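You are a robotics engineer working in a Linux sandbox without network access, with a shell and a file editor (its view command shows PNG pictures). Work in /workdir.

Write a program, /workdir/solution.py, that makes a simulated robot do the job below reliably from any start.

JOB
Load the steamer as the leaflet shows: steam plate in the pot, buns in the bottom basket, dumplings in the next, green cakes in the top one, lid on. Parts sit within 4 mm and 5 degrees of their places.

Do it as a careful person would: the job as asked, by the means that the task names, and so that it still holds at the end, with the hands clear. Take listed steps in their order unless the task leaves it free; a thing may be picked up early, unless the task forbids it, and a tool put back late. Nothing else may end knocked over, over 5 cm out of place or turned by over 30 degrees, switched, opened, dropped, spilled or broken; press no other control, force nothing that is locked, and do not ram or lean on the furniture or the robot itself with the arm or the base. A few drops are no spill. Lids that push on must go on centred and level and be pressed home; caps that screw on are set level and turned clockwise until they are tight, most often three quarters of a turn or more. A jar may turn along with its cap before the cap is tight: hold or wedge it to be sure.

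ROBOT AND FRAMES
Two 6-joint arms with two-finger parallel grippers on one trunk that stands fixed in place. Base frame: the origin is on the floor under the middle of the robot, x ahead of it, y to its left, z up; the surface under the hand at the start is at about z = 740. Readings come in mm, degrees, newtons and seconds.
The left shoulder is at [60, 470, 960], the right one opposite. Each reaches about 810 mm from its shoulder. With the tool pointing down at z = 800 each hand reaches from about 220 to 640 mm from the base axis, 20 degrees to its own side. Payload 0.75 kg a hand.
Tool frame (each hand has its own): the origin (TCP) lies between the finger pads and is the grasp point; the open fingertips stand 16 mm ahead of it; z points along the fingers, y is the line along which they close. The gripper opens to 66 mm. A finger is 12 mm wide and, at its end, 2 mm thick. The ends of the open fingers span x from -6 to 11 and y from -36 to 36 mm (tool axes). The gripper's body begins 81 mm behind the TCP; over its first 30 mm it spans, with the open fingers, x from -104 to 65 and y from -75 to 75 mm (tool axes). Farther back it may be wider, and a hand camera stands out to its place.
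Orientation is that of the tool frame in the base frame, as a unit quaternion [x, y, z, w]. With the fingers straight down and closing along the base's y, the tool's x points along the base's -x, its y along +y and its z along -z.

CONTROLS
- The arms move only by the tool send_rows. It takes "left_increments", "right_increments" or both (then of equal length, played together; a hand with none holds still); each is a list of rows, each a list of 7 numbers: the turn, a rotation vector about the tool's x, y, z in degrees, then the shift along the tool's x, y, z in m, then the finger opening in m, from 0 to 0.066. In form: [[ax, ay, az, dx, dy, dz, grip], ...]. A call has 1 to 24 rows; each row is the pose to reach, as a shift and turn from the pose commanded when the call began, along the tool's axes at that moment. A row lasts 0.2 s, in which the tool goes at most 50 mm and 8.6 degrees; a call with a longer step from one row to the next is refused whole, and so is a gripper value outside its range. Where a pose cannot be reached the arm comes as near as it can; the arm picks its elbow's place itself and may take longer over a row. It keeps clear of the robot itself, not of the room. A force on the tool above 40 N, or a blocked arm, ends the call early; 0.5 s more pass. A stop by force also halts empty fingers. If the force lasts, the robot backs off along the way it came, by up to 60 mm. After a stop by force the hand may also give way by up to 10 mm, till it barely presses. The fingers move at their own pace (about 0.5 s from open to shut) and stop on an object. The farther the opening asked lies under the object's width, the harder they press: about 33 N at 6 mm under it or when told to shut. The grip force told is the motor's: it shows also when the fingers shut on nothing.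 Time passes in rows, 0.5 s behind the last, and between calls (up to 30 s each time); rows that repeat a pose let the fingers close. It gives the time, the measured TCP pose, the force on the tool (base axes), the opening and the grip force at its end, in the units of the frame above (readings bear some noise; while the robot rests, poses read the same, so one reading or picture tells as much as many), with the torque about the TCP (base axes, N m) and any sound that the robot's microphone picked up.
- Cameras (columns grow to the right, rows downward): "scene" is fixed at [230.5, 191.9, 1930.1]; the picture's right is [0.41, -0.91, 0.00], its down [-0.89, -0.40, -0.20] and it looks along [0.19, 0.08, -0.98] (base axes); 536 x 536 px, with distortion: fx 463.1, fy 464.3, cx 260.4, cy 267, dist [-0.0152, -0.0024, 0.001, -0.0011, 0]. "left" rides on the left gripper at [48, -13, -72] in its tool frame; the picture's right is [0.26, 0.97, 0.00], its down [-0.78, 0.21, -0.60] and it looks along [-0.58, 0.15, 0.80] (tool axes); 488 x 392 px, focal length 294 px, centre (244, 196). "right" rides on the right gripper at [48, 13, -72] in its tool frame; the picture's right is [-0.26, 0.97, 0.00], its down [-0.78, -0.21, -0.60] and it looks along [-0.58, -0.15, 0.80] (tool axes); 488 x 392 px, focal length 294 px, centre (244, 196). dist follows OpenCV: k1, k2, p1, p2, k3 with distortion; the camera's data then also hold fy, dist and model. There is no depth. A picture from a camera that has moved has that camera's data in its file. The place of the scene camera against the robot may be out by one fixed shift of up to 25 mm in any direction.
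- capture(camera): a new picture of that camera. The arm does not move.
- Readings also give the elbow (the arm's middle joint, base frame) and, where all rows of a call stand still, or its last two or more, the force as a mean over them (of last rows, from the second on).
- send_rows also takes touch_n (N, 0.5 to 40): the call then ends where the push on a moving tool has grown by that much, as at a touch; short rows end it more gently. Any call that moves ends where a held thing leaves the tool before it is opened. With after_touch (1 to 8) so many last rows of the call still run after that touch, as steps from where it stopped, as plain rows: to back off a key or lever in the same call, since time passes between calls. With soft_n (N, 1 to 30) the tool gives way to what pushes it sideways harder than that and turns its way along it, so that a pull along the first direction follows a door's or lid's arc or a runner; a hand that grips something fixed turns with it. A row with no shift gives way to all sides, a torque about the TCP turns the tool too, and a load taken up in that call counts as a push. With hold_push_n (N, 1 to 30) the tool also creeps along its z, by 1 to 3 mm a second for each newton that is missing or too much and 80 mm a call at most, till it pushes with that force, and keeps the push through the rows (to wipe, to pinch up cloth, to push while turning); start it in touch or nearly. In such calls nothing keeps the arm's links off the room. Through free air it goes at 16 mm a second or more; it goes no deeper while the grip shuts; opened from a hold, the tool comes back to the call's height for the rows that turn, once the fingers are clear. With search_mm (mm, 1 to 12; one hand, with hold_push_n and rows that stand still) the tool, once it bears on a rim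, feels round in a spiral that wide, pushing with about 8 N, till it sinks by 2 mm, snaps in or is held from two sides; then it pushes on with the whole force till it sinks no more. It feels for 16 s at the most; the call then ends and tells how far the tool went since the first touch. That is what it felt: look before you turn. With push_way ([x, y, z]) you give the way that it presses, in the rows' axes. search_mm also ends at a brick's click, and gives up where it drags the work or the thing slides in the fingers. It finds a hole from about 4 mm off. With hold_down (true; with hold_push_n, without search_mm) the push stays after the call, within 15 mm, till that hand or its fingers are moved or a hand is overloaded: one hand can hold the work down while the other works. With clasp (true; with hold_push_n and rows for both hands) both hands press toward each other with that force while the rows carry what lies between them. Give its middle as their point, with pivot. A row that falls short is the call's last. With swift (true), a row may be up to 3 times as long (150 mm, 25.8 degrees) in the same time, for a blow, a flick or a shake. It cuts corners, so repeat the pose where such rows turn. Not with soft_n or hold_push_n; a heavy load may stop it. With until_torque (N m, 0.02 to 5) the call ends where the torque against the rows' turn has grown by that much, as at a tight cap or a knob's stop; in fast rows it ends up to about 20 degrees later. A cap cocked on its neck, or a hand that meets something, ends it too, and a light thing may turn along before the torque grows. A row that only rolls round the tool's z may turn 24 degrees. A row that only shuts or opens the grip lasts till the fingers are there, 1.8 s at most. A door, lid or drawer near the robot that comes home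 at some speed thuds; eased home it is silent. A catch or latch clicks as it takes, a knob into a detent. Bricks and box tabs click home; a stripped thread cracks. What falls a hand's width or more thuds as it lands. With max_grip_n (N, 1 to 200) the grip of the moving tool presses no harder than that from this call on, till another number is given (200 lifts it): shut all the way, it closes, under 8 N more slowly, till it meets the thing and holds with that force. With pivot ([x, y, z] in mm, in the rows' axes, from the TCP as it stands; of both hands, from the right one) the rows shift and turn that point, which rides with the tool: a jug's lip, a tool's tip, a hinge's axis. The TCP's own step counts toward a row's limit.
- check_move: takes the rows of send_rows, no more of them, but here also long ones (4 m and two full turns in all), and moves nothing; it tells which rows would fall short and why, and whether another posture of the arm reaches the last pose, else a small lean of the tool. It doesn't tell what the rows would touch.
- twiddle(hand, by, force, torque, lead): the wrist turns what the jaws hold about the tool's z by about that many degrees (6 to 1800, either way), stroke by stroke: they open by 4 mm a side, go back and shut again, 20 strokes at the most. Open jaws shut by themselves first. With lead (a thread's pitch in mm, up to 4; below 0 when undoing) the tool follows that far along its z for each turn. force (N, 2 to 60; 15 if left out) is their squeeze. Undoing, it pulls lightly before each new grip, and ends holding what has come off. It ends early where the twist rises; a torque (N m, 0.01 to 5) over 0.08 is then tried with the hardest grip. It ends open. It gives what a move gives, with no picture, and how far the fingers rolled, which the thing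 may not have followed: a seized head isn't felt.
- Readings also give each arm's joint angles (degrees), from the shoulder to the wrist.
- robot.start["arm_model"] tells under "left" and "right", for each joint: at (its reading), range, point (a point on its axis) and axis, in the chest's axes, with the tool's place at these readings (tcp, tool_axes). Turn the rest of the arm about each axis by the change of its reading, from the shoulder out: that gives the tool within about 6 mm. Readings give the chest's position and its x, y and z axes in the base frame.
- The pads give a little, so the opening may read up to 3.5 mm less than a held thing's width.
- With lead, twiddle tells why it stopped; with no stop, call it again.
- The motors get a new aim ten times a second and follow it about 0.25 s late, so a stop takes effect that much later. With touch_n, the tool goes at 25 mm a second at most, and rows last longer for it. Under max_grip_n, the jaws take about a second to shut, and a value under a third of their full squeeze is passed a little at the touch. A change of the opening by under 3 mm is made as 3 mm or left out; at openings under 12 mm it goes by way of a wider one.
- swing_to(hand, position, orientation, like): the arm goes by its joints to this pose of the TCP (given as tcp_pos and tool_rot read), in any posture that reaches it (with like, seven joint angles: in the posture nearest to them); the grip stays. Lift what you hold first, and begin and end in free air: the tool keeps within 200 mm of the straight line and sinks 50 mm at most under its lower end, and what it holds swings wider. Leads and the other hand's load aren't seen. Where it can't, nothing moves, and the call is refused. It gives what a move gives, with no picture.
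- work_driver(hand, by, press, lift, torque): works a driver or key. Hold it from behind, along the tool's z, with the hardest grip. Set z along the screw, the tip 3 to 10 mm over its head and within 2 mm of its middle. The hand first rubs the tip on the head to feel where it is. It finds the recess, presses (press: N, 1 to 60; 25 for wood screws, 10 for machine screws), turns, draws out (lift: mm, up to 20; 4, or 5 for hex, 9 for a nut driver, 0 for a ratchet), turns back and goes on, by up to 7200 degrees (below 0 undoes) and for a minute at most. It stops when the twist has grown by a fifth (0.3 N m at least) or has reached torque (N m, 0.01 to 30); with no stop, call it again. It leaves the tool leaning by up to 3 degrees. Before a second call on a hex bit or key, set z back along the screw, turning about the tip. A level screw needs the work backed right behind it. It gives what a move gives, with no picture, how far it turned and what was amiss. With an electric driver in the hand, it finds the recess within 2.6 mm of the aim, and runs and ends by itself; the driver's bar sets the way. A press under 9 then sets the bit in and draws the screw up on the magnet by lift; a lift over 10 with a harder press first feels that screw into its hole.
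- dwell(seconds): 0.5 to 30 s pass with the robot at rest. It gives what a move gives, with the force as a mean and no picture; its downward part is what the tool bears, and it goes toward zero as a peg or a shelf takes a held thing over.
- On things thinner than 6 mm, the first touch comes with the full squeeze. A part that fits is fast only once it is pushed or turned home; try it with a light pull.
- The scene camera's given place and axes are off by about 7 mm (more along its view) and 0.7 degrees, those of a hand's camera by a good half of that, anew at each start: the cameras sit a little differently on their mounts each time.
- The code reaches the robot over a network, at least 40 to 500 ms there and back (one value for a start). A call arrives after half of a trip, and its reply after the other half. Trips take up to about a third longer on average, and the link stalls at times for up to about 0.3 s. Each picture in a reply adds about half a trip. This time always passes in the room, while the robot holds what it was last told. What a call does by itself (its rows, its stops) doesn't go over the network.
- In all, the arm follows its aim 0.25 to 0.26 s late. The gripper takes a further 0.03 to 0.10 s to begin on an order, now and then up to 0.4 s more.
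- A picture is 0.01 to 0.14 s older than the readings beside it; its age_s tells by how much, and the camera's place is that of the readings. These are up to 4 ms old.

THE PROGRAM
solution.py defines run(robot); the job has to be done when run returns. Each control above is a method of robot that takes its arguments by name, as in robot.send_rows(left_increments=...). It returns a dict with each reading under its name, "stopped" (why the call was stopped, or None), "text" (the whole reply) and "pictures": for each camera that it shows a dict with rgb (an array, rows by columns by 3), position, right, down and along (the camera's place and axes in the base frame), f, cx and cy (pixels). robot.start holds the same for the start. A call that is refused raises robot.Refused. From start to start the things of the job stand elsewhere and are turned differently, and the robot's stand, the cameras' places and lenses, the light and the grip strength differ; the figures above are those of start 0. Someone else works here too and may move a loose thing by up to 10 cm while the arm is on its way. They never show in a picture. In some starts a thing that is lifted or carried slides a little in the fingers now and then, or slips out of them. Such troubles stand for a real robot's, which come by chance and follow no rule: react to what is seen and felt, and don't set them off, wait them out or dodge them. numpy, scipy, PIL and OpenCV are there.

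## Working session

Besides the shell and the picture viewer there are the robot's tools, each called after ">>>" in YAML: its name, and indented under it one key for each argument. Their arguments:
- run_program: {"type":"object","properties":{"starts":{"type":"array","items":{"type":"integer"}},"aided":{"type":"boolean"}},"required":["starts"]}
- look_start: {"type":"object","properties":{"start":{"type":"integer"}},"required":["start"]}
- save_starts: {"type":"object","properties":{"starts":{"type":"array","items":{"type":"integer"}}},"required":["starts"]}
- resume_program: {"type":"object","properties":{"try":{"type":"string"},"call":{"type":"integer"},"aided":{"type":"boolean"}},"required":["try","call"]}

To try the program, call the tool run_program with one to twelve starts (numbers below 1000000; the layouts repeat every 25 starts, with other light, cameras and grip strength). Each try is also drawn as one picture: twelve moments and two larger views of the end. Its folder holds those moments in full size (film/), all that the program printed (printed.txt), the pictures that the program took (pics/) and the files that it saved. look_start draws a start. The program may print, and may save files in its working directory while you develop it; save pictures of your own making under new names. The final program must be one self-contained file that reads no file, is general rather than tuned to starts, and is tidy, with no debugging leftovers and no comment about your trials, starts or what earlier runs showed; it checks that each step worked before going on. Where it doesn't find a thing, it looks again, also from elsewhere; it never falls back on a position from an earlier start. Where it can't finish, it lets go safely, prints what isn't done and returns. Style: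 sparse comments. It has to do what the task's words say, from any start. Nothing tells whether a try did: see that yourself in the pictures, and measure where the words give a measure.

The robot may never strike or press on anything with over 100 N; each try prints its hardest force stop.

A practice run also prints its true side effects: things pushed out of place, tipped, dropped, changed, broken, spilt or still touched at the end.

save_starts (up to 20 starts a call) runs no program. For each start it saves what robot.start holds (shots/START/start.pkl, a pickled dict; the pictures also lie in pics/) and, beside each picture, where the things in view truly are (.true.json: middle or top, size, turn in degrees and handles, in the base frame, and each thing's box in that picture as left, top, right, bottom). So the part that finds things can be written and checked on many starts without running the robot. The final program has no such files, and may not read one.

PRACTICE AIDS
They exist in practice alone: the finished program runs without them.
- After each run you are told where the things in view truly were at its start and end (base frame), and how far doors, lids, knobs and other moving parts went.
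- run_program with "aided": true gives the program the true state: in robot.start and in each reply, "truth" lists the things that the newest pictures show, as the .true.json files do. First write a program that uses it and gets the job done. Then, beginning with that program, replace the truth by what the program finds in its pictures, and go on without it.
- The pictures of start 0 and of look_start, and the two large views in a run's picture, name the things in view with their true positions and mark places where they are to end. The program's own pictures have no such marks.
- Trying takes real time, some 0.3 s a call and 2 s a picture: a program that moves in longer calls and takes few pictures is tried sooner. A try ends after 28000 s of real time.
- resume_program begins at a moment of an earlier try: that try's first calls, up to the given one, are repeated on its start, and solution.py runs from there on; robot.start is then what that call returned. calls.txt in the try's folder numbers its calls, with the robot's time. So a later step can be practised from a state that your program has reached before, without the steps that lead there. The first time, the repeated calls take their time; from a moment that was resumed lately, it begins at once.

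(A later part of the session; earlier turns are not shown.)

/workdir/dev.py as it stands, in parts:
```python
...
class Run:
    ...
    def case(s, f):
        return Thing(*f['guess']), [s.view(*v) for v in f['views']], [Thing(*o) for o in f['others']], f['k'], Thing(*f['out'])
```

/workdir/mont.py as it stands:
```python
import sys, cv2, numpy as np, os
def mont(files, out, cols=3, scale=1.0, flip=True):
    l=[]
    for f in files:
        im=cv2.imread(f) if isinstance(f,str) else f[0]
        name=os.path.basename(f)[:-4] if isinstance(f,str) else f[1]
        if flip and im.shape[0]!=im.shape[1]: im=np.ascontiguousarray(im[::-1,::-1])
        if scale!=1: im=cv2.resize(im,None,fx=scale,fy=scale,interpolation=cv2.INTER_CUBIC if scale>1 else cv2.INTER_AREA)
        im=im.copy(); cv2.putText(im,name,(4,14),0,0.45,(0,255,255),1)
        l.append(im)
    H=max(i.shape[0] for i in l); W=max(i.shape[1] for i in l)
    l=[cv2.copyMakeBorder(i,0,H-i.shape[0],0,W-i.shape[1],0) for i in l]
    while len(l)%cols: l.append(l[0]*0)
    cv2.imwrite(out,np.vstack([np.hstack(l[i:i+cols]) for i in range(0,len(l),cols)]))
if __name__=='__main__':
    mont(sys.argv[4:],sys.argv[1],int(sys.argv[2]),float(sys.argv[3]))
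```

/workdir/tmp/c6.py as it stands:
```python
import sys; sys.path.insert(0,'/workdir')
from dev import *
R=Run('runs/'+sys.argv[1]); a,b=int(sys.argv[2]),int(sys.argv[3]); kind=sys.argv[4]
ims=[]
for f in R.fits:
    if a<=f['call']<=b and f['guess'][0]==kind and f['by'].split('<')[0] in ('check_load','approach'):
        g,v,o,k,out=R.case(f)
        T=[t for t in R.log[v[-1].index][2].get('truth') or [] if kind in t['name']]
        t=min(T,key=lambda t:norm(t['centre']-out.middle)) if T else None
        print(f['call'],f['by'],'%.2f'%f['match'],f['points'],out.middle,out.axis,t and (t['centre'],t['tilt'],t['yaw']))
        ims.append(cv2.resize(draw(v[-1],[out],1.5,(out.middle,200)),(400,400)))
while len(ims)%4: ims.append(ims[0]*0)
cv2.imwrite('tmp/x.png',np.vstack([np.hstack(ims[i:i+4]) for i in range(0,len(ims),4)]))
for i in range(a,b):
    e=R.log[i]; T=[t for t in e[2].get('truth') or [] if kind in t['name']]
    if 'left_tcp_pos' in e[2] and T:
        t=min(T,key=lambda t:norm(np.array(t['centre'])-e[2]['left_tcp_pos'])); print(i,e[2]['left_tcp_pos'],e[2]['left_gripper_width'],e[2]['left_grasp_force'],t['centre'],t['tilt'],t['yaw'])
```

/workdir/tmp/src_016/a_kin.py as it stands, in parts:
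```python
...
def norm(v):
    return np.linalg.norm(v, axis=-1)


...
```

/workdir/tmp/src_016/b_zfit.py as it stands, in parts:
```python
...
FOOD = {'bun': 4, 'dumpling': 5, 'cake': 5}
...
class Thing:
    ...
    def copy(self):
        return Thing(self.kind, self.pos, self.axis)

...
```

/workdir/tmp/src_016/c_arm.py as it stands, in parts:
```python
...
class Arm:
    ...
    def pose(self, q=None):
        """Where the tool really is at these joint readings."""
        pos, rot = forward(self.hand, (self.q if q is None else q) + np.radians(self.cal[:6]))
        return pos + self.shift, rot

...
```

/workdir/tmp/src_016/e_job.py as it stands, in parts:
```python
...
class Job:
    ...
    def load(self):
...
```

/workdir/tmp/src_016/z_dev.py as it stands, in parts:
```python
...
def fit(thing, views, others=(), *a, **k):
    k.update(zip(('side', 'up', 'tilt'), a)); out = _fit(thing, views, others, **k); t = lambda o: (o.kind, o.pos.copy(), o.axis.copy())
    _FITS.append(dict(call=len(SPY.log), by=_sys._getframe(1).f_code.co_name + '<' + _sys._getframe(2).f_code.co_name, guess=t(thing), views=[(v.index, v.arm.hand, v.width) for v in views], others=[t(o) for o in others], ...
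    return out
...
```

View /workdir/tmp/x.png

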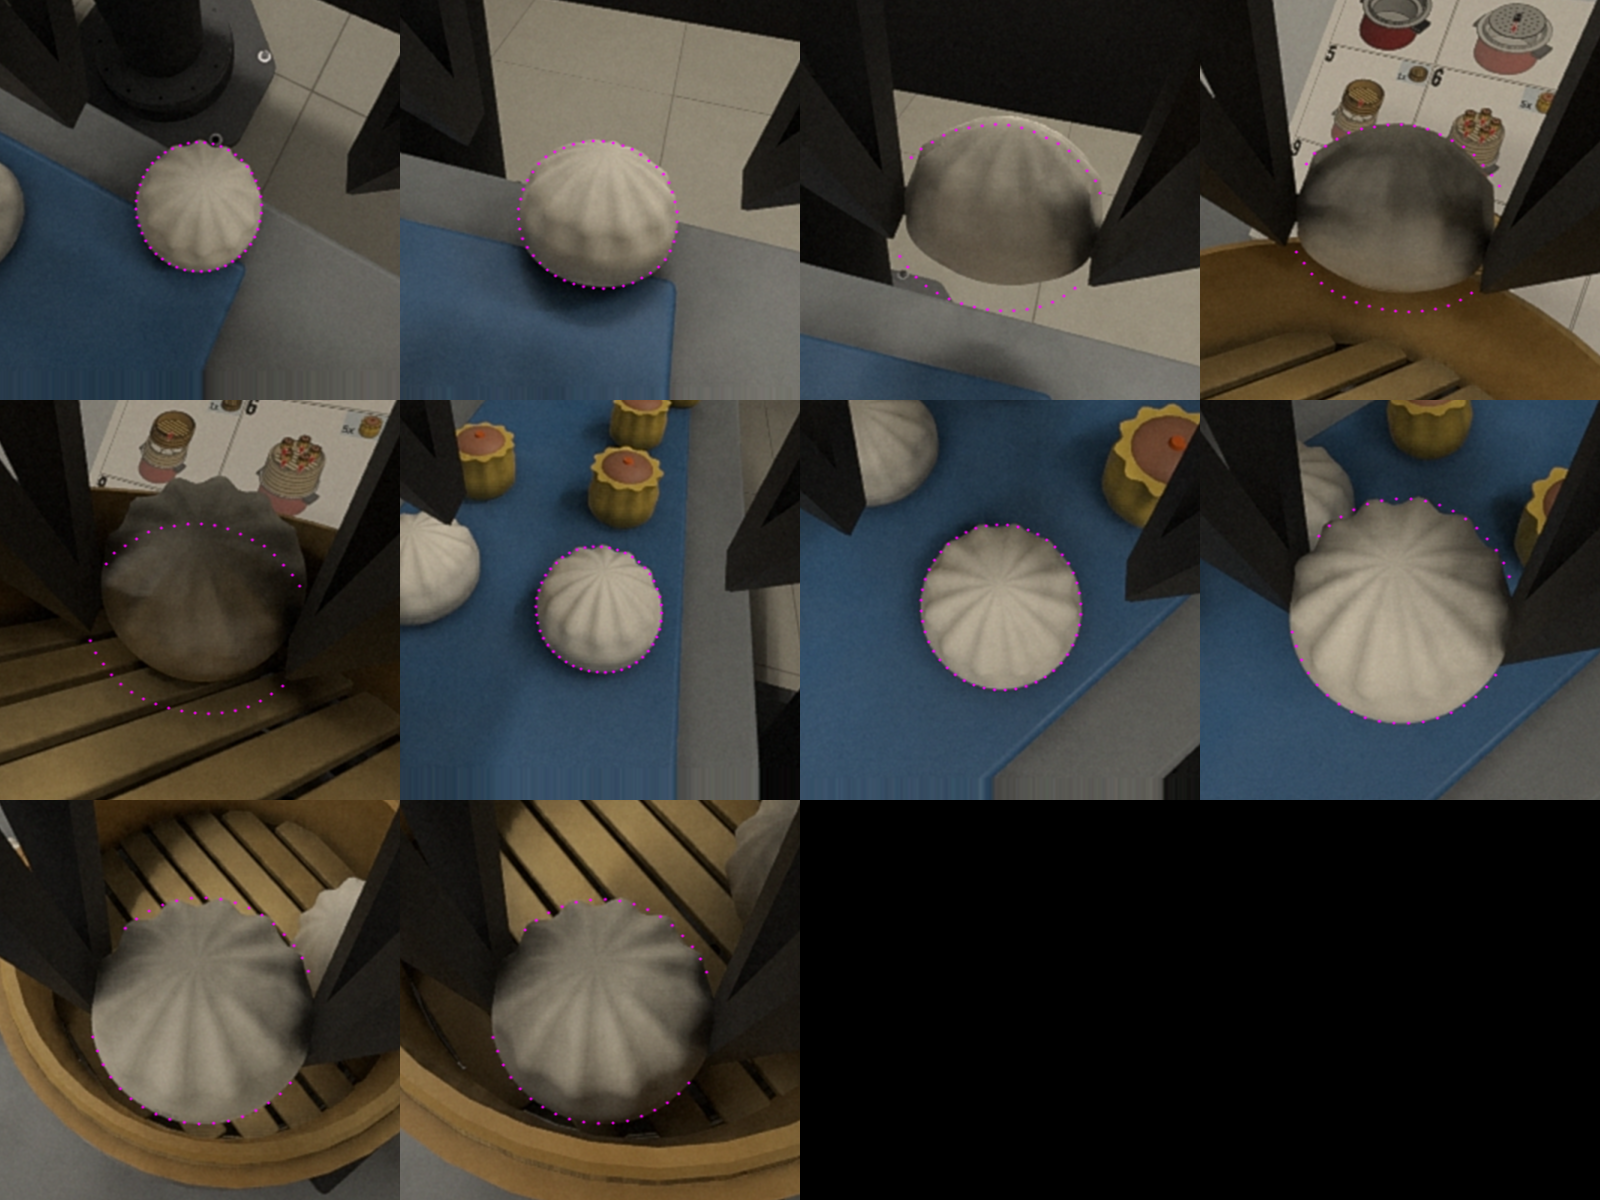

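```bash
cd /workdir && cat > tmp/c7.py <<'E'
import sys; sys.path.insert(0,'/workdir')
from dev import *
import collections
D=collections.defaultdict(list)
def tr(R,idx,kind,p):
    T=[t for t in R.log[idx][2].get('truth') or [] if kind in t['name']]
    if not T: return None
    t=min(T,key=lambda t:norm(t['centre']-p)); return np.array(t['centre']) if norm(t['centre']-p)<25 else None
for run in sorted(glob.glob('runs/01[56]_*')):
    try: R=Run(run)
    except Exception: continue
    last=None
    for f in R.fits:
        k=f['guess'][0]
        if k not in FOOD: continue
        if f['by']=='refit<approach' and f['k'].get('up')!=1.5: last=f
        if f['by']=='check_load<take':
            b=Thing(*last['out']).middle; tb=tr(R,last['views'][-1][0],k,b)
            g,v,o,kw,out=R.case(f); ta=tr(R,v[0].index,k,out.middle)
            if tb is None or ta is None: continue
            true=b+ta-tb
            rot=v[0].arm.pose(v[0].q)[1]
            m=kw['modes'].copy(); m[:3,:3]=np.diag([4.,1.,4.])@rot.T
            w=fit(g,v,modes=m)
            D[k].append((out.match,w.match,norm(g.middle-true),norm(out.middle-true),norm(w.middle-true),run[5:],f['call']))
for k,v in D.items():
    a=np.array([x[:5] for x in v]); print(k,len(v),'match',np.percentile(a[:,0],[0,5,25,50]),'rms guess/narrow/wide',np.sqrt((a[:,2:]**2).mean(0)))
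    for x in sorted(v):
        if x[0]<.42 or x[2]>5 or x[3]>4.5 or x[1]>x[0]+.1: print('   m %.2f %.2f err %.1f %.1f %.1f %s:%d'%x)
E
time python3 tmp/c7.py
```

```text
bun 83 match [0. 0. 0. 0.] rms guess/narrow/wide [1.81 1.5  1.7 ]
   m 0.00 0.22 err 8.5 8.3 9.3 016_start11:185
   m 0.00 0.43 err 1.5 1.9 0.7 015_start2:182
   m 0.00 0.43 err 1.3 1.0 0.9 016_start17:264
   m 0.00 0.45 err 1.3 1.0 1.1 016_start1:249
   m 0.00 0.48 err 2.4 1.7 0.7 016_start7:197
   m 0.00 0.49 err 2.5 1.8 0.8 015_start23:449
   m 0.00 0.49 err 1.9 1.1 1.0 015_start5:237
   m 0.00 0.52 err 0.9 1.7 2.0 015_start8:284
   m 0.00 0.52 err 1.0 3.1 3.3 016_start13:196
   m 0.00 0.54 err 1.8 1.9 2.0 016_start3:248
   m 0.00 0.55 err 1.8 1.4 0.8 015_start23:475
   m 0.00 0.56 err 1.7 1.0 1.0 015_start8:231
   m 0.00 0.56 err 1.2 0.9 1.6 016_start17:354
   m 0.00 0.56 err 1.4 0.9 0.8 015_start14:287
   m 0.00 0.57 err 1.6 0.8 1.1 015_start14:211
   m 0.00 0.57 err 1.8 1.4 2.2 015_start2:287
   m 0.00 0.58 err 1.1 1.7 1.6 015_start5:377
   m 0.00 0.58 err 1.6 0.5 1.4 016_start1:299
   m 0.00 0.58 err 1.1 1.3 1.1 015_start8:336
   m 0.00 0.58 err 2.1 1.5 1.7 015_start5:263
   m 0.00 0.59 err 2.5 1.6 1.2 015_start2:208
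   m 0.00 0.59 err 1.7 0.6 2.2 015_start14:87
   m 0.00 0.60 err 1.0 0.7 0.8 015_start8:362
   m 0.00 0.60 err 1.9 1.5 1.7 015_start10:335
   m 0.00 0.60 err 1.1 0.3 0.8 015_start10:310
   m 0.00 0.61 err 1.5 0.2 1.4 016_start5:225
   m 0.00 0.61 err 0.9 0.7 0.6 016_start17:329
   m 0.00 0.61 err 1.3 1.2 1.8 015_start5:306
   m 0.00 0.61 err 0.3 0.7 1.1 016_start16:339
   m 0.00 0.61 err 1.6 0.7 0.4 015_start14:239
   m 0.00 0.62 err 1.6 1.4 0.9 016_start13:297
   m 0.00 0.62 err 1.3 0.5 0.3 015_start2:261
   m 0.00 0.62 err 1.0 0.6 0.6 016_start10:290
   m 0.00 0.62 err 1.5 1.6 1.6 016_start10:369
   m 0.00 0.63 err 0.7 0.3 0.8 016_start16:288
   m 0.00 0.63 err 2.6 1.4 2.6 016_start13:220
   m 0.00 0.63 err 0.9 1.2 1.7 016_start20:202
   m 0.00 0.63 err 1.5 1.3 1.4 016_start3:297
   m 0.00 0.63 err 1.2 1.1 1.6 015_start23:529
   m 0.00 0.64 err 1.3 1.4 1.7 016_start5:277
   m 0.00 0.64 err 2.1 1.2 1.3 016_start1:321
   m 0.00 0.64 err 1.1 1.8 2.1 015_start2:233
   m 0.00 0.64 err 1.8 0.6 1.1 016_start11:211
   m 0.00 0.64 err 2.4 1.0 0.8 015_start10:106
   m 0.00 0.64 err 1.1 1.3 1.6 016_start13:273
   m 0.00 0.64 err 1.7 1.1 0.9 016_start1:221
   m 0.00 0.65 err 1.1 1.5 1.4 015_start10:390
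   m 0.00 0.65 err 1.0 0.3 0.5 016_start16:128
   m 0.00 0.65 err 2.2 1.7 1.8 016_start20:279
   m 0.00 0.65 err 1.3 0.3 1.0 016_start10:315
   m 0.00 0.65 err 2.8 1.2 1.1 016_start10:126
   m 0.00 0.65 err 2.0 0.7 0.5 015_start10:146
   m 0.00 0.66 err 2.2 0.8 0.7 015_start2:312
   m 0.00 0.66 err 1.2 1.3 1.0 016_start11:236
   m 0.00 0.66 err 0.9 0.9 0.9 016_start7:302
   m 0.00 0.67 err 1.8 1.6 1.9 015_start10:363
   m 0.00 0.67 err 0.9 0.9 0.8 016_start16:315
   m 0.00 0.67 err 1.4 0.6 0.9 016_start1:275
   m 0.00 0.67 err 1.7 1.5 2.1 016_start3:320
   m 0.00 0.67 err 0.6 0.2 1.8 016_start16:385
   m 0.00 0.67 err 1.4 0.8 0.8 016_start11:287
   m 0.00 0.67 err 1.9 0.8 0.8 015_start14:262
   m 0.00 0.67 err 1.7 1.7 2.7 015_start5:212
   m 0.00 0.67 err 2.0 0.7 0.5 016_start5:303
   m 0.00 0.67 err 1.3 1.2 1.6 015_start5:282
   m 0.00 0.68 err 0.5 0.7 0.9 016_start20:251
   m 0.00 0.68 err 1.3 1.4 1.5 016_start5:250
   m 0.00 0.68 err 0.7 1.0 1.4 016_start16:367
   m 0.00 0.68 err 1.0 0.3 0.4 016_start13:323
   m 0.00 0.68 err 1.2 0.9 1.0 015_start8:312
   m 0.00 0.69 err 1.8 1.2 1.7 015_start8:258
   m 0.00 0.69 err 1.6 1.5 1.5 015_start23:500
   m 0.00 0.69 err 0.8 1.1 1.8 016_start7:278
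   m 0.00 0.69 err 2.0 0.9 1.5 015_start5:332
   m 0.00 0.69 err 1.2 0.4 0.3 015_start5:402
   m 0.00 0.69 err 2.1 1.7 1.6 016_start10:343
   m 0.00 0.70 err 1.9 1.0 0.8 016_start7:251
   m 0.00 0.73 err 2.0 1.1 1.3 016_start3:272
   m 0.00 0.74 err 0.5 0.8 0.9 016_start7:223
   m 0.00 0.74 err 1.6 1.4 1.5 015_start16:106
   m 0.00 0.74 err 1.0 0.7 1.0 015_start5:420
   m 0.00 0.75 err 1.2 0.3 0.5 016_start20:225
   m 0.00 0.75 err 1.4 0.1 0.2 016_start17:287
dumpling 106 match [0. 0. 0. 0.] rms guess/narrow/wide [1.74 1.17 1.69]
   m 0.00 0.32 err 4.7 4.0 2.7 016_start10:515
   m 0.00 0.34 err 1.7 0.9 5.3 016_start20:495
   m 0.00 0.34 err 1.0 1.1 3.2 015_start2:433
   m 0.00 0.36 err 1.0 0.6 0.2 016_start3:120
   m 0.00 0.37 err 1.3 1.4 3.3 016_start13:490
   m 0.00 0.40 err 1.0 1.0 1.4 016_start13:434
   m 0.00 0.40 err 1.1 0.7 0.8 016_start17:143
   m 0.00 0.41 err 2.1 1.1 3.7 016_start1:429
   m 0.00 0.42 err 1.7 1.5 1.9 016_start1:552
   m 0.00 0.42 err 1.2 0.7 3.6 015_start3:120
   m 0.00 0.42 err 1.3 0.7 1.4 015_start17:128
   m 0.00 0.42 err 2.7 2.4 2.9 015_start10:571
   m 0.00 0.43 err 2.3 1.4 1.7 016_start13:460
   m 0.00 0.44 err 1.9 0.6 1.0 016_start17:499
   m 0.00 0.44 err 1.1 0.6 0.4 015_start5:720
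   m 0.00 0.45 err 2.7 1.3 1.0 016_start17:471
   m 0.00 0.45 err 1.7 1.0 0.4 016_start11:428
   m 0.00 0.45 err 1.4 1.0 3.4 015_start10:622
   m 0.00 0.46 err 1.0 0.6 3.2 016_start7:431
   m 0.00 0.46 err 2.1 1.8 1.4 015_start10:542
   m 0.00 0.46 err 1.8 1.4 1.2 016_start17:548
   m 0.00 0.47 err 2.1 1.6 2.0 015_start2:384
   m 0.00 0.47 err 1.3 1.5 2.9 015_start8:108
   m 0.00 0.48 err 1.2 0.6 0.2 015_start16:126
   m 0.00 0.49 err 1.5 1.6 1.5 016_start7:408
   m 0.00 0.49 err 1.0 0.5 0.6 015_start5:694
   m 0.00 0.49 err 1.1 1.0 0.9 016_start7:88
   m 0.00 0.50 err 1.5 1.1 0.6 015_start5:107
   m 0.00 0.50 err 1.7 0.5 0.8 016_start11:500
   m 0.00 0.50 err 1.4 0.9 1.1 016_start16:566
   m 0.00 0.50 err 1.3 0.6 2.2 016_start10:461
   m 0.00 0.50 err 1.6 1.0 0.9 016_start7:357
   m 0.00 0.51 err 3.4 1.8 1.8 016_start13:563
   m 0.00 0.52 err 1.5 1.0 1.3 016_start5:476
   m 0.00 0.52 err 1.5 1.1 1.8 015_start2:407
   m 0.00 0.52 err 2.1 0.9 1.1 015_start10:128
   m 0.00 0.52 err 1.3 1.4 2.4 016_start5:359
   m 0.00 0.52 err 3.1 1.2 0.4 015_start5:773
   m 0.00 0.52 err 1.9 1.4 2.2 016_start5:430
   m 0.00 0.53 err 1.9 1.3 0.5 016_start16:547
   m 0.00 0.53 err 1.5 1.1 0.9 016_start16:444
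   m 0.00 0.53 err 1.4 1.3 2.0 015_start2:512
   m 0.00 0.53 err 1.3 0.8 0.7 015_start8:481
   m 0.00 0.53 err 2.2 0.4 0.7 016_start10:593
   m 0.00 0.53 err 1.9 1.2 3.2 015_start5:889
   m 0.00 0.53 err 2.2 1.0 0.7 016_start10:488
   m 0.00 0.54 err 1.3 0.9 1.3 015_start23:148
   m 0.00 0.54 err 1.0 0.8 0.9 016_start16:471
   m 0.00 0.54 err 1.3 1.0 1.5 015_start17:107
   m 0.00 0.54 err 1.0 1.3 1.6 015_start8:589
   m 0.00 0.54 err 0.7 0.4 0.4 016_start11:375
   m 0.00 0.54 err 2.3 1.0 0.9 015_start8:508
   m 0.00 0.55 err 1.2 0.8 0.8 015_start23:107
   m 0.00 0.55 err 1.8 0.7 1.0 015_start8:560
   m 0.00 0.55 err 1.1 1.1 1.5 015_start10:601
   m 0.00 0.55 err 1.7 0.9 2.4 015_start8:609
   m 0.00 0.56 err 1.2 0.8 0.8 015_start8:128
   m 0.00 0.56 err 1.2 0.9 1.0 016_start5:520
   m 0.00 0.56 err 1.2 0.7 1.2 015_start5:746
   m 0.00 0.56 err 2.3 1.5 1.4 015_start2:490
   m 0.00 0.57 err 2.3 1.5 1.4 016_start7:107
   m 0.00 0.57 err 1.0 1.5 1.8 015_start2:461
   m 0.00 0.57 err 0.8 1.0 1.3 016_start1:481
   m 0.00 0.57 err 1.4 1.3 1.3 016_start17:415
   m 0.00 0.57 err 2.5 1.4 1.4 016_start10:143
   m 0.00 0.58 err 0.4 0.3 0.3 016_start7:380
   m 0.00 0.58 err 1.7 0.7 0.6 016_start5:129
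   m 0.00 0.58 err 0.7 0.6 0.7 016_start16:497
   m 0.00 0.58 err 1.7 1.4 4.0 015_start5:820
   m 0.00 0.59 err 1.9 1.2 0.7 016_start1:88
   m 0.00 0.59 err 1.5 1.3 2.2 015_start5:867
   m 0.00 0.59 err 1.0 0.3 1.0 016_start20:416
   m 0.00 0.59 err 2.2 1.3 3.9 015_start3:100
   m 0.00 0.59 err 2.7 1.6 1.1 016_start13:516
   m 0.00 0.59 err 1.5 0.5 1.0 015_start5:841
   m 0.00 0.60 err 1.1 0.8 0.6 016_start1:457
   m 0.00 0.60 err 2.5 1.5 1.7 016_start10:546
   m 0.00 0.60 err 1.3 1.0 1.2 016_start5:384
   m 0.00 0.60 err 3.3 1.6 0.9 016_start3:101
   m 0.00 0.60 err 2.5 1.3 0.7 015_start5:793
   m 0.00 0.61 err 2.6 1.5 0.4 016_start20:442
   m 0.00 0.61 err 1.1 0.6 0.7 015_start8:535
   m 0.00 0.61 err 1.6 1.1 1.1 016_start20:471
   m 0.00 0.61 err 1.6 1.5 1.2 016_start13:412
   m 0.00 0.61 err 1.5 0.8 1.2 016_start5:409
   m 0.00 0.61 err 1.7 1.0 0.9 016_start10:574
   m 0.00 0.62 err 1.7 0.8 0.6 016_start20:562
   m 0.00 0.62 err 1.3 0.7 0.6 015_start10:487
   m 0.00 0.62 err 1.2 0.9 0.6 016_start16:146
   m 0.00 0.64 err 0.7 0.2 1.1 016_start20:89
   m 0.00 0.65 err 1.3 0.9 0.7 016_start1:505
   m 0.00 0.65 err 2.0 1.6 1.8 016_start17:123
   m 0.00 0.65 err 1.1 0.8 0.6 016_start5:499
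   m 0.00 0.66 err 2.9 1.7 2.0 016_start11:455
   m 0.00 0.66 err 1.6 1.2 1.0 016_start5:455
   m 0.00 0.66 err 0.9 0.8 1.1 016_start17:443
   m 0.00 0.66 err 1.2 1.2 0.9 016_start13:544
   m 0.00 0.66 err 1.3 1.2 0.7 016_start20:542
   m 0.00 0.66 err 1.4 0.7 1.3 016_start1:380
   m 0.00 0.66 err 0.9 1.0 1.7 016_start16:523
   m 0.00 0.66 err 0.6 0.5 0.7 016_start1:405
   m 0.00 0.67 err 1.6 0.4 0.5 015_start10:516
   m 0.00 0.67 err 1.6 0.3 1.2 016_start11:480
   m 0.00 0.69 err 1.8 0.5 0.6 016_start11:402
   m 0.00 0.71 err 1.4 2.0 2.3 016_start7:457
   m 0.00 0.72 err 1.5 0.9 1.0 016_start17:528
cake 74 match [0. 0. 0. 0.] rms guess/narrow/wide [1.65 1.35 2.76]
   m 0.00 0.41 err 1.7 1.5 2.0 015_start10:1349
   m 0.00 0.41 err 1.7 1.7 2.2 015_start8:978
   m 0.00 0.42 err 1.2 1.1 6.5 015_start10:1015
   m 0.00 0.43 err 1.5 0.5 1.0 015_start10:1284
   m 0.00 0.43 err 1.3 2.1 2.5 015_start10:763
   m 0.00 0.43 err 1.3 1.7 4.7 015_start10:1076
   m 0.00 0.46 err 1.2 1.6 3.0 015_start10:870
   m 0.00 0.47 err 2.3 2.5 3.4 015_start10:821
   m 0.00 0.48 err 1.2 1.1 4.7 015_start8:879
   m 0.00 0.48 err 1.5 1.8 2.9 015_start5:1071
   m 0.00 0.50 err 2.5 3.0 4.6 015_start10:942
   m 0.00 0.50 err 1.3 0.5 1.7 015_start10:1368
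   m 0.00 0.50 err 1.4 2.0 3.9 015_start10:917
   m 0.00 0.52 err 1.8 1.6 8.2 015_start8:952
   m 0.00 0.53 err 1.1 1.0 6.8 016_start1:614
   m 0.00 0.54 err 2.3 1.6 1.5 016_start10:729
   m 0.00 0.55 err 1.7 1.5 3.3 015_start8:847
   m 0.00 0.56 err 1.4 1.9 6.3 015_start5:1048
   m 0.00 0.57 err 0.8 0.7 4.0 016_start13:620
   m 0.00 0.57 err 1.1 1.9 5.4 015_start8:706
   m 0.00 0.57 err 1.2 1.4 3.1 015_start10:691
   m 0.00 0.58 err 0.6 0.7 0.7 016_start17:640
   m 0.00 0.60 err 0.5 0.5 1.3 016_start17:686
   m 0.00 0.60 err 1.3 0.8 2.4 016_start7:546
   m 0.00 0.62 err 1.4 1.2 1.6 016_start10:687
   m 0.00 0.62 err 1.4 1.0 3.1 015_start2:603
   m 0.00 0.62 err 1.7 1.0 2.4 015_start10:1125
   m 0.00 0.62 err 2.4 1.1 1.7 015_start8:815
   m 0.00 0.63 err 0.5 0.7 1.0 016_start16:691
   m 0.00 0.63 err 2.8 3.3 4.3 016_start11:563
   m 0.00 0.63 err 1.6 1.1 3.5 015_start2:711
   m 0.00 0.64 err 1.0 1.4 3.6 015_start2:651
   m 0.00 0.64 err 1.1 1.4 1.3 015_start2:763
   m 0.00 0.64 err 2.1 1.4 3.2 015_start8:1024
   m 0.00 0.64 err 1.2 1.2 1.3 016_start7:520
   m 0.00 0.65 err 1.1 0.7 1.2 015_start5:1247
   m 0.00 0.65 err 2.9 1.3 1.2 016_start11:587
   m 0.00 0.65 err 1.2 1.2 1.8 016_start1:107
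   m 0.00 0.65 err 2.5 1.2 1.4 016_start10:919
   m 0.00 0.65 err 2.3 1.0 3.4 015_start5:1221
   m 0.00 0.66 err 1.1 1.1 1.1 015_start10:1258
   m 0.00 0.66 err 1.3 0.7 0.3 015_start5:952
   m 0.00 0.67 err 1.4 0.7 1.1 015_start10:738
   m 0.00 0.67 err 1.3 1.5 2.6 015_start13:100
   m 0.00 0.67 err 1.5 1.6 2.4 015_start10:890
   m 0.00 0.68 err 0.8 1.1 2.2 016_start13:643
   m 0.00 0.69 err 1.1 1.0 1.6 015_start10:717
   m 0.00 0.69 err 2.3 1.1 1.4 016_start10:661
   m 0.00 0.70 err 0.2 0.3 0.7 016_start20:649
   m 0.00 0.70 err 1.7 1.1 1.8 016_start5:799
   m 0.00 0.70 err 2.2 1.1 1.2 016_start17:667
   m 0.00 0.71 err 1.0 0.1 0.3 015_start8:1073
   m 0.00 0.71 err 1.6 1.1 1.2 016_start10:857
   m 0.00 0.71 err 1.3 1.5 2.1 015_start10:1104
   m 0.00 0.71 err 0.7 0.9 1.2 016_start13:758
   m 0.00 0.72 err 1.8 1.8 1.6 016_start10:876
   m 0.00 0.72 err 1.9 0.9 0.9 016_start5:583
   m 0.00 0.72 err 1.4 1.0 0.8 016_start13:101
   m 0.00 0.72 err 1.7 0.6 0.6 015_start8:927
   m 0.00 0.72 err 1.8 1.3 1.6 016_start11:703
   m 0.00 0.72 err 1.7 1.5 1.9 015_start5:1201
   m 0.00 0.73 err 1.4 0.4 0.5 016_start20:799
   m 0.00 0.73 err 0.8 1.4 1.9 016_start16:734
   m 0.00 0.73 err 1.0 0.9 0.7 016_start16:715
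   m 0.00 0.73 err 1.4 1.3 1.4 016_start17:833
   m 0.00 0.73 err 1.9 1.0 1.3 015_start2:630
   m 0.00 0.73 err 1.3 0.4 0.5 015_start8:1052
   m 0.00 0.74 err 1.1 0.4 0.4 016_start20:713
   m 0.00 0.74 err 4.4 2.5 0.9 016_start20:695
   m 0.00 0.75 err 1.7 1.2 0.8 016_start16:672
   m 0.00 0.76 err 2.2 1.0 1.0 016_start17:814
   m 0.00 0.76 err 1.8 1.2 1.4 016_start1:642
   m 0.00 0.77 err 1.3 0.6 1.2 016_start10:901
   m 0.00 0.78 err 1.4 1.1 1.0 016_start5:779
real	0m11.152s
user	0m19.580s
sys	0m0.572s
```

```bash
cd /workdir && show(){ grep -v '   route' runs/$1/notes.txt | awk -v a=$2 -v b=$3 '$1>=a && $1<=b' | cut -c1-170; echo; }; show 016_start16 170 212; show 016_start13 232 250; show 016_start10 172 190
```

```text
170    follow right 8 [-0.5  0.9  1.3] [ 0.1 -0.2  0.1  0.  -0.1  0.3] 31.00 [-0.   0.1 -0.   0.  -0.1 -0.1]
170   plan left plate grasp 3 yaw 310.00 cost 5.35 8.54
170 TRANSFER left plate [426.   0. 748.] [549.  137.9 813.7] 0.00
170   plan left plate grasp 3 yaw 310.00 cost 5.35 8.54
172    follow right 21 [-0.2 -0.1  0.7] [ 0.  -0.1 -0.  -0.1 -0.   0.1] 66.00 [-0.   0.1 -0.   0.  -0.1 -0.1]
174    follow left 22 [ 0.6 -1.3  1.8] [-0.   0.1 -0.6 -0.1  0.3 -0.2] 66.00 [-0.   0.  -0.1  0.   0.1 -0.1]
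175   refit plate [426.2  -0.9 758.9] [ 0.2 -0.9 -0.1] tilt 0.29 match 0.86 115
175   refit bun [292.8  35.8 763.1] [-0.5 -1.1 -0. ] tilt 5.73 match 0.60 24
175   refit dumpling [421.1 -97.4 762.2] [-0.1 -0.1  0. ] tilt 0.99 match 0.74 68
175   refit dumpling [342.9 -98.2 762.6] [-0.4 -0.6 -0.1] tilt 1.24 match 0.79 68
175   refit dumpling [354.2  71.6 763.3] [ 0.2 -0.4  0. ] tilt 0.15 match 0.62 21
175   plan left plate grasp 3 yaw 310.00 cost 5.44 8.63
176    follow left 13 [1.  0.5 3. ] [ 0.1 -0.3 -0.1  0.1  0.2  0.2] 66.00 [-0.  -0.  -0.1  0.   0.2 -0.1]
177   refit plate [426.4  -0.1 759.1] [0.2 0.7 0.1] tilt 0.13 match 0.81 271
180    follow left 5 [-0.5  1.  -0.5] [ 0.  -0.3  0.7 -0.  -0.4  0.2] 36.60 [-0.  -0.1  0.1  0.   0.  -0. ]
182 grasped plate 16.90 [ 0.8  0.  -0.1]
183    follow left 6 [-0.9  1.5 -4.7] [-0.   0.1  0.7  0.1 -0.5  0. ] 16.90 [-0.  -0.1  0.2  0.1 -0.1 -0. ]
184   load [-0.1  0.   0.2] axis [ 0.1  0.  -0. ] match 0.77 92 16.90
184   put 3.02
185    follow left 12 [-0.6 -1.6  0.5] [-0.1  0.4 -0.8 -0.2  0.6  0. ] 16.90 [-0.  -0.   0.1 -0.   0.  -0. ]
186   wall [-0.9 -0.   0. ]
187   load [-0.4 -0.  -0.2] axis [ 0.   0.1 -0. ] match 0.76 92 16.90
188    follow left 4 [ 0.2 -0.7  1.8] [-0.1 -0.1 -0.1  0.   0.1 -0.1] 16.90 [-0.1 -0.   0.   0.   0.1 -0. ]
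189   load [ 1.3 -0.4 -2.5] axis [ 2.4  0.8 -0.2] match 0.65 90 16.90
190    follow left 3 [-0.  -0.4  3.1] [ 0.  -0.3  0.  -0.1  0.1 -0.1] 16.90 [-0.1 -0.1  0.  -0.   0.1 -0.1]
191    follow left 2 [0.8 0.3 1.5] [ 0.  -0.3  0.2  0.1 -0.3  0.2] 16.90 [-0.  -0.2  0.1 -0.   0.   0. ]
192    follow left 2 [0.  0.7 0.9] [ 0.  -0.3  0.4  0.1 -0.2  0.2] 16.90 [-0.  -0.3  0.2  0.  -0.1  0.1]
193    follow left 2 [0.2 0.9 0.1] [ 0.1 -0.1  0.2 -0.  -0.1  0. ] 16.90 [-0.  -0.3  0.3  0.  -0.1  0.1]
194    follow left 2 [ 0.8 -1.8  3.8] [-0.1 -0.2 -0.4 -0.1  0.  -0.1] 16.90 [-0.  -0.4  0.2 -0.  -0.1  0. ]
195    follow left 7 [ 4.  -1.2 16.1] [ 0.1 -1.3 -0.5  0.1  0.2 -0. ] 16.90 [-0.  -0.4  0.2 -0.  -0.1  0. ]
195   down [ 4.1 -2.6 13.5] 1.46
196    follow left 6 [-0.2  0.2 -1.1] [ 0.   0.1 -0.   0.   0.   0. ] 16.90 [-0.  -0.4  0.2 -0.  -0.1  0. ]
196 failed: something is in the way of the plate
197    follow left 10 [-2.3  0.1 -3.3] [-0.2  0.4 -0.2 -0.   0.4  0.1] 16.90 [-0.1 -0.2  0.1 -0.   0.   0.1]
198    follow left 7 [ 0.4  0.8 -0.5] [ 0.1  0.1 -0.2  0.   0.2 -0.2] 16.90 [-0.1 -0.2  0.1 -0.   0.1 -0. ]
200    follow left 8 [ 1.  -0.8 -1.6] [ 0.   0.3 -0.2  0.1 -0.2  0. ] 31.00 [-0.  -0.1 -0.   0.   0.1 -0. ]
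200 SEARCH plate [425.5   1.7 748. ]
201    follow left 8 [-1.   0.2 -2.3] [-0.1  0.1  0.3 -0.  -0.2 -0.3] 66.00 [-0.1 -0.1  0.1  0.   0.  -0.1]
203    follow left 15 [0.6 0.5 2. ] [ 0.  -0.2  0.   0.2  0.  -0. ] 66.00 [-0.1 -0.1  0.1  0.1  0.  -0.1]
204 found [427.2   0.7 758.4] 0.16 0.87 250
205    follow left 3 [ 0.4  0.1 -0.9] [-0.   0.1  0.   0.2 -0.1 -0.2] 66.00 [-0.1 -0.1  0.1  0.1 -0.  -0.2]
207    follow left 14 [ 0.4 -0.1  0.6] [ 0.1  0.  -0.2 -0.2  0.2  0.1] 66.00 [-0.  -0.1  0.   0.1  0.  -0.1]
209    follow left 13 [-0.1  0.2  0.5] [ 0.  -0.1  0.1 -0.  -0.   0.2] 66.00 [-0.  -0.1  0.1  0.1  0.  -0.1]
210 examined [426.9   0.6 759.4] 0.40 0.80 346
211    follow left 9 [ 0.6 -0.6  1.1] [-0.1  0.  -0.3  0.1  0.   0.1] 66.00 [-0.1 -0.1 -0.   0.1  0.  -0. ]

232    follow left 13 [-0.7 -0.5  0. ] [-0.1 -0.1  0.1  0.2  0.1  0.1] 66.00 [-0.  -0.   0.   0.1  0.1 -0. ]
233   basket [ 0.3 -0.  -0.2] 0.81 438
233   refit bun [611.9 261.6 860.7] [-0.   0.1  0.4] tilt 0.42 match 0.70 96
233   refit bun [615.9 318.4 860.2] [-1.5  0.4  0.3] tilt 0.05 match 0.62 96
233 SEATED basket [-0.3 -0.5  0.1] pot [-0.3 -0.5] 0.38 2.50 4
233   lies bun [-2.1  1.4  0.9] 0.42 0
233   lies bun [-1.5  0.4  0.3] 0.05 0
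233   lean 0.00 4.00 [12.5 11.7 13.5 12.9 12.3 14.3 14.3 16.3 17.5 19.1]
233   plan left bun grasp 0 yaw 210.00 cost 4.17 10.53
233 TRANSFER left bun [454.  279.8 747.7] [555.9 263.4 843.9] 0.00
233   plan left bun grasp 0 yaw 210.00 cost 4.17 10.53
234    follow left 14 [ 0.5 -0.1  2.1] [ 0.1 -0.2 -0.2 -0.1  0.4  0.2] 66.00 [ 0.  -0.1 -0.   0.1  0.2  0. ]
235   refit bun [453.8 282.2 765.1] [0.7 1.8 0.9] tilt 3.39 match 0.77 48
235   refit bun [455.3 203.5 764.9] [1.1 1.5 0. ] tilt 4.30 match 0.73 25
235   plan left bun grasp 0 yaw 210.00 cost 3.84 10.19
237    follow left 21 [ 1.  -1.1  0.8] [-0.1  0.  -0.2 -0.   0.1 -0. ] 66.00 [-0.  -0.1 -0.1  0.   0.2  0. ]
238   refit bun [454.4 280.5 764.3] [ 0.5 -1.7 -0.8] tilt 4.44 match 0.60 96
240    follow left 5 [-0.7  0.3 -0.3] [ 0.  -0.   0.1 -0.1 -0.   0.2] 66.00 [-0.  -0.1 -0.1 -0.   0.2  0.1]
241 grasped bun 0.00 [ 0.3 -0.2 -0.9]
241 failed: the grasp missed the bun
243    follow left 8 [-0.7 -0.4 -1.1] [-0.1  0.   0.2  0.  -0.3 -0. ] 54.90 [-0.  -0.1 -0.   0.   0.1  0.1]
244    follow left 13 [0.1 1.1 0.7] [ 0.1 -0.3  0.4  0.1 -0.3 -0.1] 66.00 [ 0.  -0.2  0.1  0.   0.   0.1]
246    follow left 13 [-0.2 -0.8 -1.2] [-0.1  0.1  0.   0.   0.  -0.1] 66.00 [-0.  -0.1  0.1  0.   0.   0. ]
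247   basket [ 0.1 -0.7 -0.4] 0.82 428
247   refit bun [611.9 260.7 860.3] [ 0.1 -0.2 -0.2] tilt 0.54 match 0.71 96
247   refit bun [615.8 317.6 860.2] [ 0.1 -0.1  0.3] tilt 0.08 match 0.56 96
247 SEATED basket [-0.3 -0.5  0.1] pot [-0.3 -0.5] 0.38 2.50 4
247   lies bun [-2.   1.2  0.7] 0.54 0
247   lies bun [-1.5  0.4  0.3] 0.05 0
247   lean 0.00 4.00 [12.4 11.7 13.4 12.9 12.3 14.3 14.3 16.3 17.4 19.1]
247   plan left bun grasp 0 yaw 210.00 cost 4.85 11.17
247 TRANSFER left bun [455.4 279.8 747.9] [555.9 263.4 843.9] 0.00
247   plan left bun grasp 0 yaw 210.00 cost 4.85 11.17
248    follow left 14 [0.3 0.7 0.7] [ 0.1 -0.1  0.   0.   0.1  0.1] 66.00 [ 0.  -0.2  0.1  0.   0.1  0. ]
249   refit bun [458.7 296.  764.3] [ 4.4 15.5  0. ] tilt 4.37 match 0.03 48
249 SEARCH bun [455.4 279.8 747.9]
250    follow left 5 [ 0.5 -0.3 -1. ] [ 0.   0.1  0.1 -0.1 -0.3 -0.1] 66.00 [ 0.  -0.1  0.1 -0.  -0.   0. ]

173    follow left 21 [-0.2 -0.8  1.3] [-0.1 -0.1 -0.1  0.1  0.1 -0.2] 65.80 [-0.1 -0.  -0.   0.1 -0.1 -0. ]
174   refit plate [378.3  -0.7 758.7] [ 0.3 -0.7 -0.3] tilt 0.43 match 0.92 125
174   refit bun [449.7 104.2 764.7] [ 0.7 -0.5  0.2] tilt 4.48 match 0.63 15
174   refit dumpling [478.7 -31.7 761.8] [-0.5  0.7 -0.1] tilt 0.78 match 0.83 38
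174   refit dumpling [436.4 -84.8 763. ] [-0.   1.  -0.2] tilt 1.05 match 0.85 68
174   refit dumpling [ 365.6 -106.3  762.1] [-0.4  0.4 -0.4] tilt 0.55 match 0.81 68
174   refit cake [ 370.  -171.7  758.9] [-0.5 -0.1 -0. ] tilt 0.18 match 0.69 72
174   refit dumpling [510.5  38.2 755.3] [0.5 2.2 0. ] tilt 0.30 match 0.72 68
174   plan left plate grasp 3 yaw 310.00 cost 5.42 9.50
175    follow left 15 [1.1 1.  1.1] [ 0.2 -0.2  0.1 -0.2  0.   0.4] 65.80 [-0.  -0.1 -0.   0.1 -0.   0.1]
176   refit plate [378.4  -0.7 759.1] [ 0.1 -0.   0.4] tilt 0.89 match 0.85 282
178    follow left 5 [-0.1 -0.7  0.6] [-0.1 -0.  -0.   0.1 -0.1 -0.3] 34.80 [-0.  -0.1 -0.   0.1 -0.1  0. ]
180 grasped plate 17.10 [-0.9 -0.3 -0.9]
181    follow left 6 [-0.5  0.4 -2.2] [ 0.1  0.3 -0.1 -0.2  0.1  0.2] 17.10 [-0.  -0.  -0.1  0.  -0.   0.1]
182   load [-0.4  1.3 -0.6] axis [-0.2 -0.8  0. ] match 0.66 87 17.10
182   put 4.05
183    follow left 13 [ 0.5  1.7 -0.8] [ 0.2  0.5 -0.8 -0.1  0.7  0.1] 17.10 [ 0.   0.1 -0.2  0.   0.2  0.1]
184   wall [-0.1 -0.8  0. ]
185   load [ 2.   0.6 -0.1] axis [ 3.7 -1.1 -0.2] match 0.57 94 17.10
185 failed: a pose is out of reach
186    follow left 14 [-1.6 -0.6  1.4] [-0.2 -0.1 -0.1  0.1  0.3 -0.1] 17.10 [-0.   0.1 -0.2  0.   0.2  0.1]
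187    follow left 8 [1.2 1.  3.4] [ 0.2 -0.4  0.2 -0.   0.2 -0. ] 17.10 [ 0.  -0.  -0.2  0.   0.3  0.1]
189    follow left 8 [-0.9  0.1 -3. ] [-0.   0.   0.6 -0.1 -0.7  0.2] 31.00 [ 0.  -0.  -0.  -0.   0.1  0.2]
189 SEARCH plate [378.5   2.1 748. ]
190    follow left 6 [ 0.4  0.5 -0.1] [ 0.1 -0.3  0.6  0.  -0.6  0.1] 66.00 [ 0.  -0.1  0.2 -0.  -0.1  0.2]
```

```bash
cd /workdir && python3 tmp/c6.py 016_start16 184 197 plate; python3 - <<'E'
import pickle
log=pickle.load(open('/workdir/runs/016_start16/log.pkl','rb'))
for i in range(184,197):
    e=log[i]; print(i,e[2].get('left_force'),[(t['centre'],t['tilt']) for t in e[2].get('truth') or [] if 'pot' in t['name']], e[2].get('left_joint angles'))
E
grep -v '   route' runs/016_start16/notes.txt | awk '$1>=222 && $1<=245' | cut -c1-150
```

```text
184 check_load<take 0.77 92 [425.62   1.4  804.15] [ 0. -0.  1.] ([417.0, -2.0, 804.0], 0, 73.0)
187 check_load<put 0.76 92 [548.49 136.11 875.66] [0.01 0.   1.  ] ([540.0, 132.0, 876.0], 0, 92.0)
189 check_load<put 0.65 90 [550.35 135.72 845.66] [-0.06  0.05  1.  ] ([544.0, 131.0, 844.0], 2, 92.0)
184 [542.6, 134.7, 887.4] 16.9 25.0 [540.0, 132.0, 876.0] 0 92.0
187 [546.1, 133.9, 855.2] 16.9 24.9 [544.0, 131.0, 844.0] 2 92.0
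189 [548.0, 133.1, 854.5] 16.9 24.4 [545.0, 131.0, 843.0] 6 92.0
190 [548.9, 133.8, 852.9] 16.9 25.1 [546.0, 132.0, 842.0] 7 92.0
191 [548.1, 134.2, 852.3] 16.9 25.0 [545.0, 132.0, 841.0] 7 92.0
192 [548.3, 134.4, 851.5] 16.9 24.6 [545.0, 132.0, 841.0] 7 92.0
193 [548.8, 131.7, 855.2] 16.9 24.2 [546.0, 129.0, 844.0] 7 92.0
194 [549.1, 132.7, 848.0] 16.9 25.0 [546.0, 131.0, 837.0] 11 91.0
195 [544.9, 135.6, 883.2] 16.9 24.8 [541.0, 134.0, 872.0] 10 91.0
196 [418.5, 0.1, 817.8] 16.9 24.5 [415.0, -2.0, 806.0] 12 71.0
184 [-4.0, 2.5, -2.5] [([541.0, 134.0, 788.0], 0)] [34.3, 51.7, 0.0, 40.7, 1.4, 83.2, 2.8]
185 None [([541.0, 134.0, 788.0], 0)] None
186 None [([541.0, 134.0, 788.0], 0)] None
187 [-2.1, 1.4, -2.4] [([541.0, 134.0, 788.0], 0)] [34.3, 51.5, 0.0, 47.5, 1.1, 74.5, 2.9]
188 None [([541.0, 134.0, 788.0], 0)] None
189 [-3.1, 1.8, -1.8] [([541.0, 134.0, 788.0], 0)] [34.4, 55.1, 0.0, 40.4, 0.6, 80.4, 3.1]
190 [-0.9, -0.4, -0.5] [([541.0, 134.0, 788.0], 0)] [34.4, 55.2, 0.0, 40.5, 0.4, 80.1, 2.9]
191 [7.3, -5.6, 0.0] [([541.0, 134.0, 788.0], 0)] [34.4, 55.2, 0.0, 40.6, 0.4, 80.2, 2.9]
192 [5.1, -3.7, 0.5] [([541.0, 134.0, 788.0], 0)] [34.4, 55.3, 0.0, 40.7, 0.5, 80.1, 3.1]
193 [-1.6, 1.0, -1.4] [([541.0, 134.0, 788.0], 0)] [34.5, 55.3, 0.0, 39.9, 0.6, 80.4, 3.2]
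194 [-3.5, 2.7, 7.5] [([541.0, 134.0, 788.0], 0)] [34.4, 56.2, 0.0, 39.6, 0.5, 80.5, 3.2]
195 [-6.0, 5.0, -2.7] [([541.0, 134.0, 788.0], 0)] [34.4, 55.8, 0.0, 33.6, 0.5, 88.5, 2.9]
196 [-5.3, 7.0, -2.0] [([541.0, 134.0, 788.0], 0)] [52.2, 56.4, 0.0, 45.1, 1.5, 74.5, 0.6]
222   refit plate [427.1   0.5 758.9] [-0.   0.6 -0.2] tilt 0.19 match 0.84 271
224    follow left 5 [ 1.   0.1 -0.2] [ 0.   0.1 -0.1  0.1 -0.1 -0.1] 34.90 [-0.  -0.  -0.1  0.1  0.1 -0.1]
226 grasped plate 16.90 [-0.3  0.6  0.1]
227    follow left 6 [-0.1  0.4 -4.2] [ 0.   0.5 -0.2 -0.  -0.   0. ] 16.90 [-0.   0.1 -0.2  0.1  0.1 -0.1]
228   load [ 0.2 -0.2 -0.2] axis [ 0.3  0.  -0. ] match 0.76 93 16.90
228   put 3.60
229    follow left 12 [ 0.1 -0.1 -1.6] [ 0.1  0.4 -0.4 -0.2  0.2  0.2] 16.90 [-0.   0.2 -0.3 -0.   0.2 -0.1]
230   wall [-0.3 -0.4  0. ]
231   load [ 0.6 -0.2 -0.2] axis [ 0.2  0.  -0. ] match 0.78 92 16.90
232    follow left 4 [-1.7  0.8 -0.3] [-0.1 -0.3  0.6  0.1  0.   0.1] 16.90 [-0.   0.2 -0.1  0.   0.2 -0. ]
233   load [ 0.4  0.2 -0.9] axis [ 0.8 -0.3 -0.1] match 0.82 91 16.90
234    follow left 2 [ 0.5 -0.1  2.2] [ 0.  -0.  -0.3 -0.   0.3 -0.1] 16.90 [-0.   0.2 -0.2  0.   0.3 -0.1]
235    follow left 2 [-0.6 -0.5  1. ] [-0.  -0.2  0.2 -0.2 -0.1  0.2] 16.90 [-0.   0.1 -0.1 -0.   0.2  0. ]
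236    follow left 2 [ 0.2 -0.1  2. ] [-0.  -0.2  0.1  0.2 -0.  -0.1] 16.90 [-0.   0.  -0.1  0.   0.2 -0. ]
237    follow left 2 [ 0.5 -0.1  1.7] [ 0.1 -0.3  0.2 -0.2 -0.2  0.1] 16.90 [-0.  -0.1 -0.1 -0.   0.1  0. ]
238    follow left 2 [0.6 0.4 0.6] [ 0.   0.2 -0.5  0.2  0.4  0. ] 16.90 [-0.   0.  -0.2  0.   0.3  0. ]
239    follow left 7 [ 0.3 -0.7  3.2] [-0.  -0.4  0.1 -0.1 -0.1  0.1] 16.90 [-0.   0.  -0.2  0.   0.3  0. ]
239   down [0.4 0.1 0.6] 0.08
241    follow left 8 [0.2 0.5 0. ] [ 0.  -0.2  0.4  0.1 -0.3 -0.1] 31.00 [-0.  -0.1 -0.1  0.   0.2 -0. ]
242    follow left 12 [ 0.   0.3 -2.9] [ 0.  -0.1  0.7  0.1 -0.6 -0.1] 66.00 [-0.  -0.1  0.1  0.1 -0.  -0.1]
244    follow left 13 [-0.2 -0.2 -0. ] [-0.   0.1 -0.2 -0.   0.3  0. ] 66.00 [-0.  -0.   0.   0.   0.1 -0. ]
```

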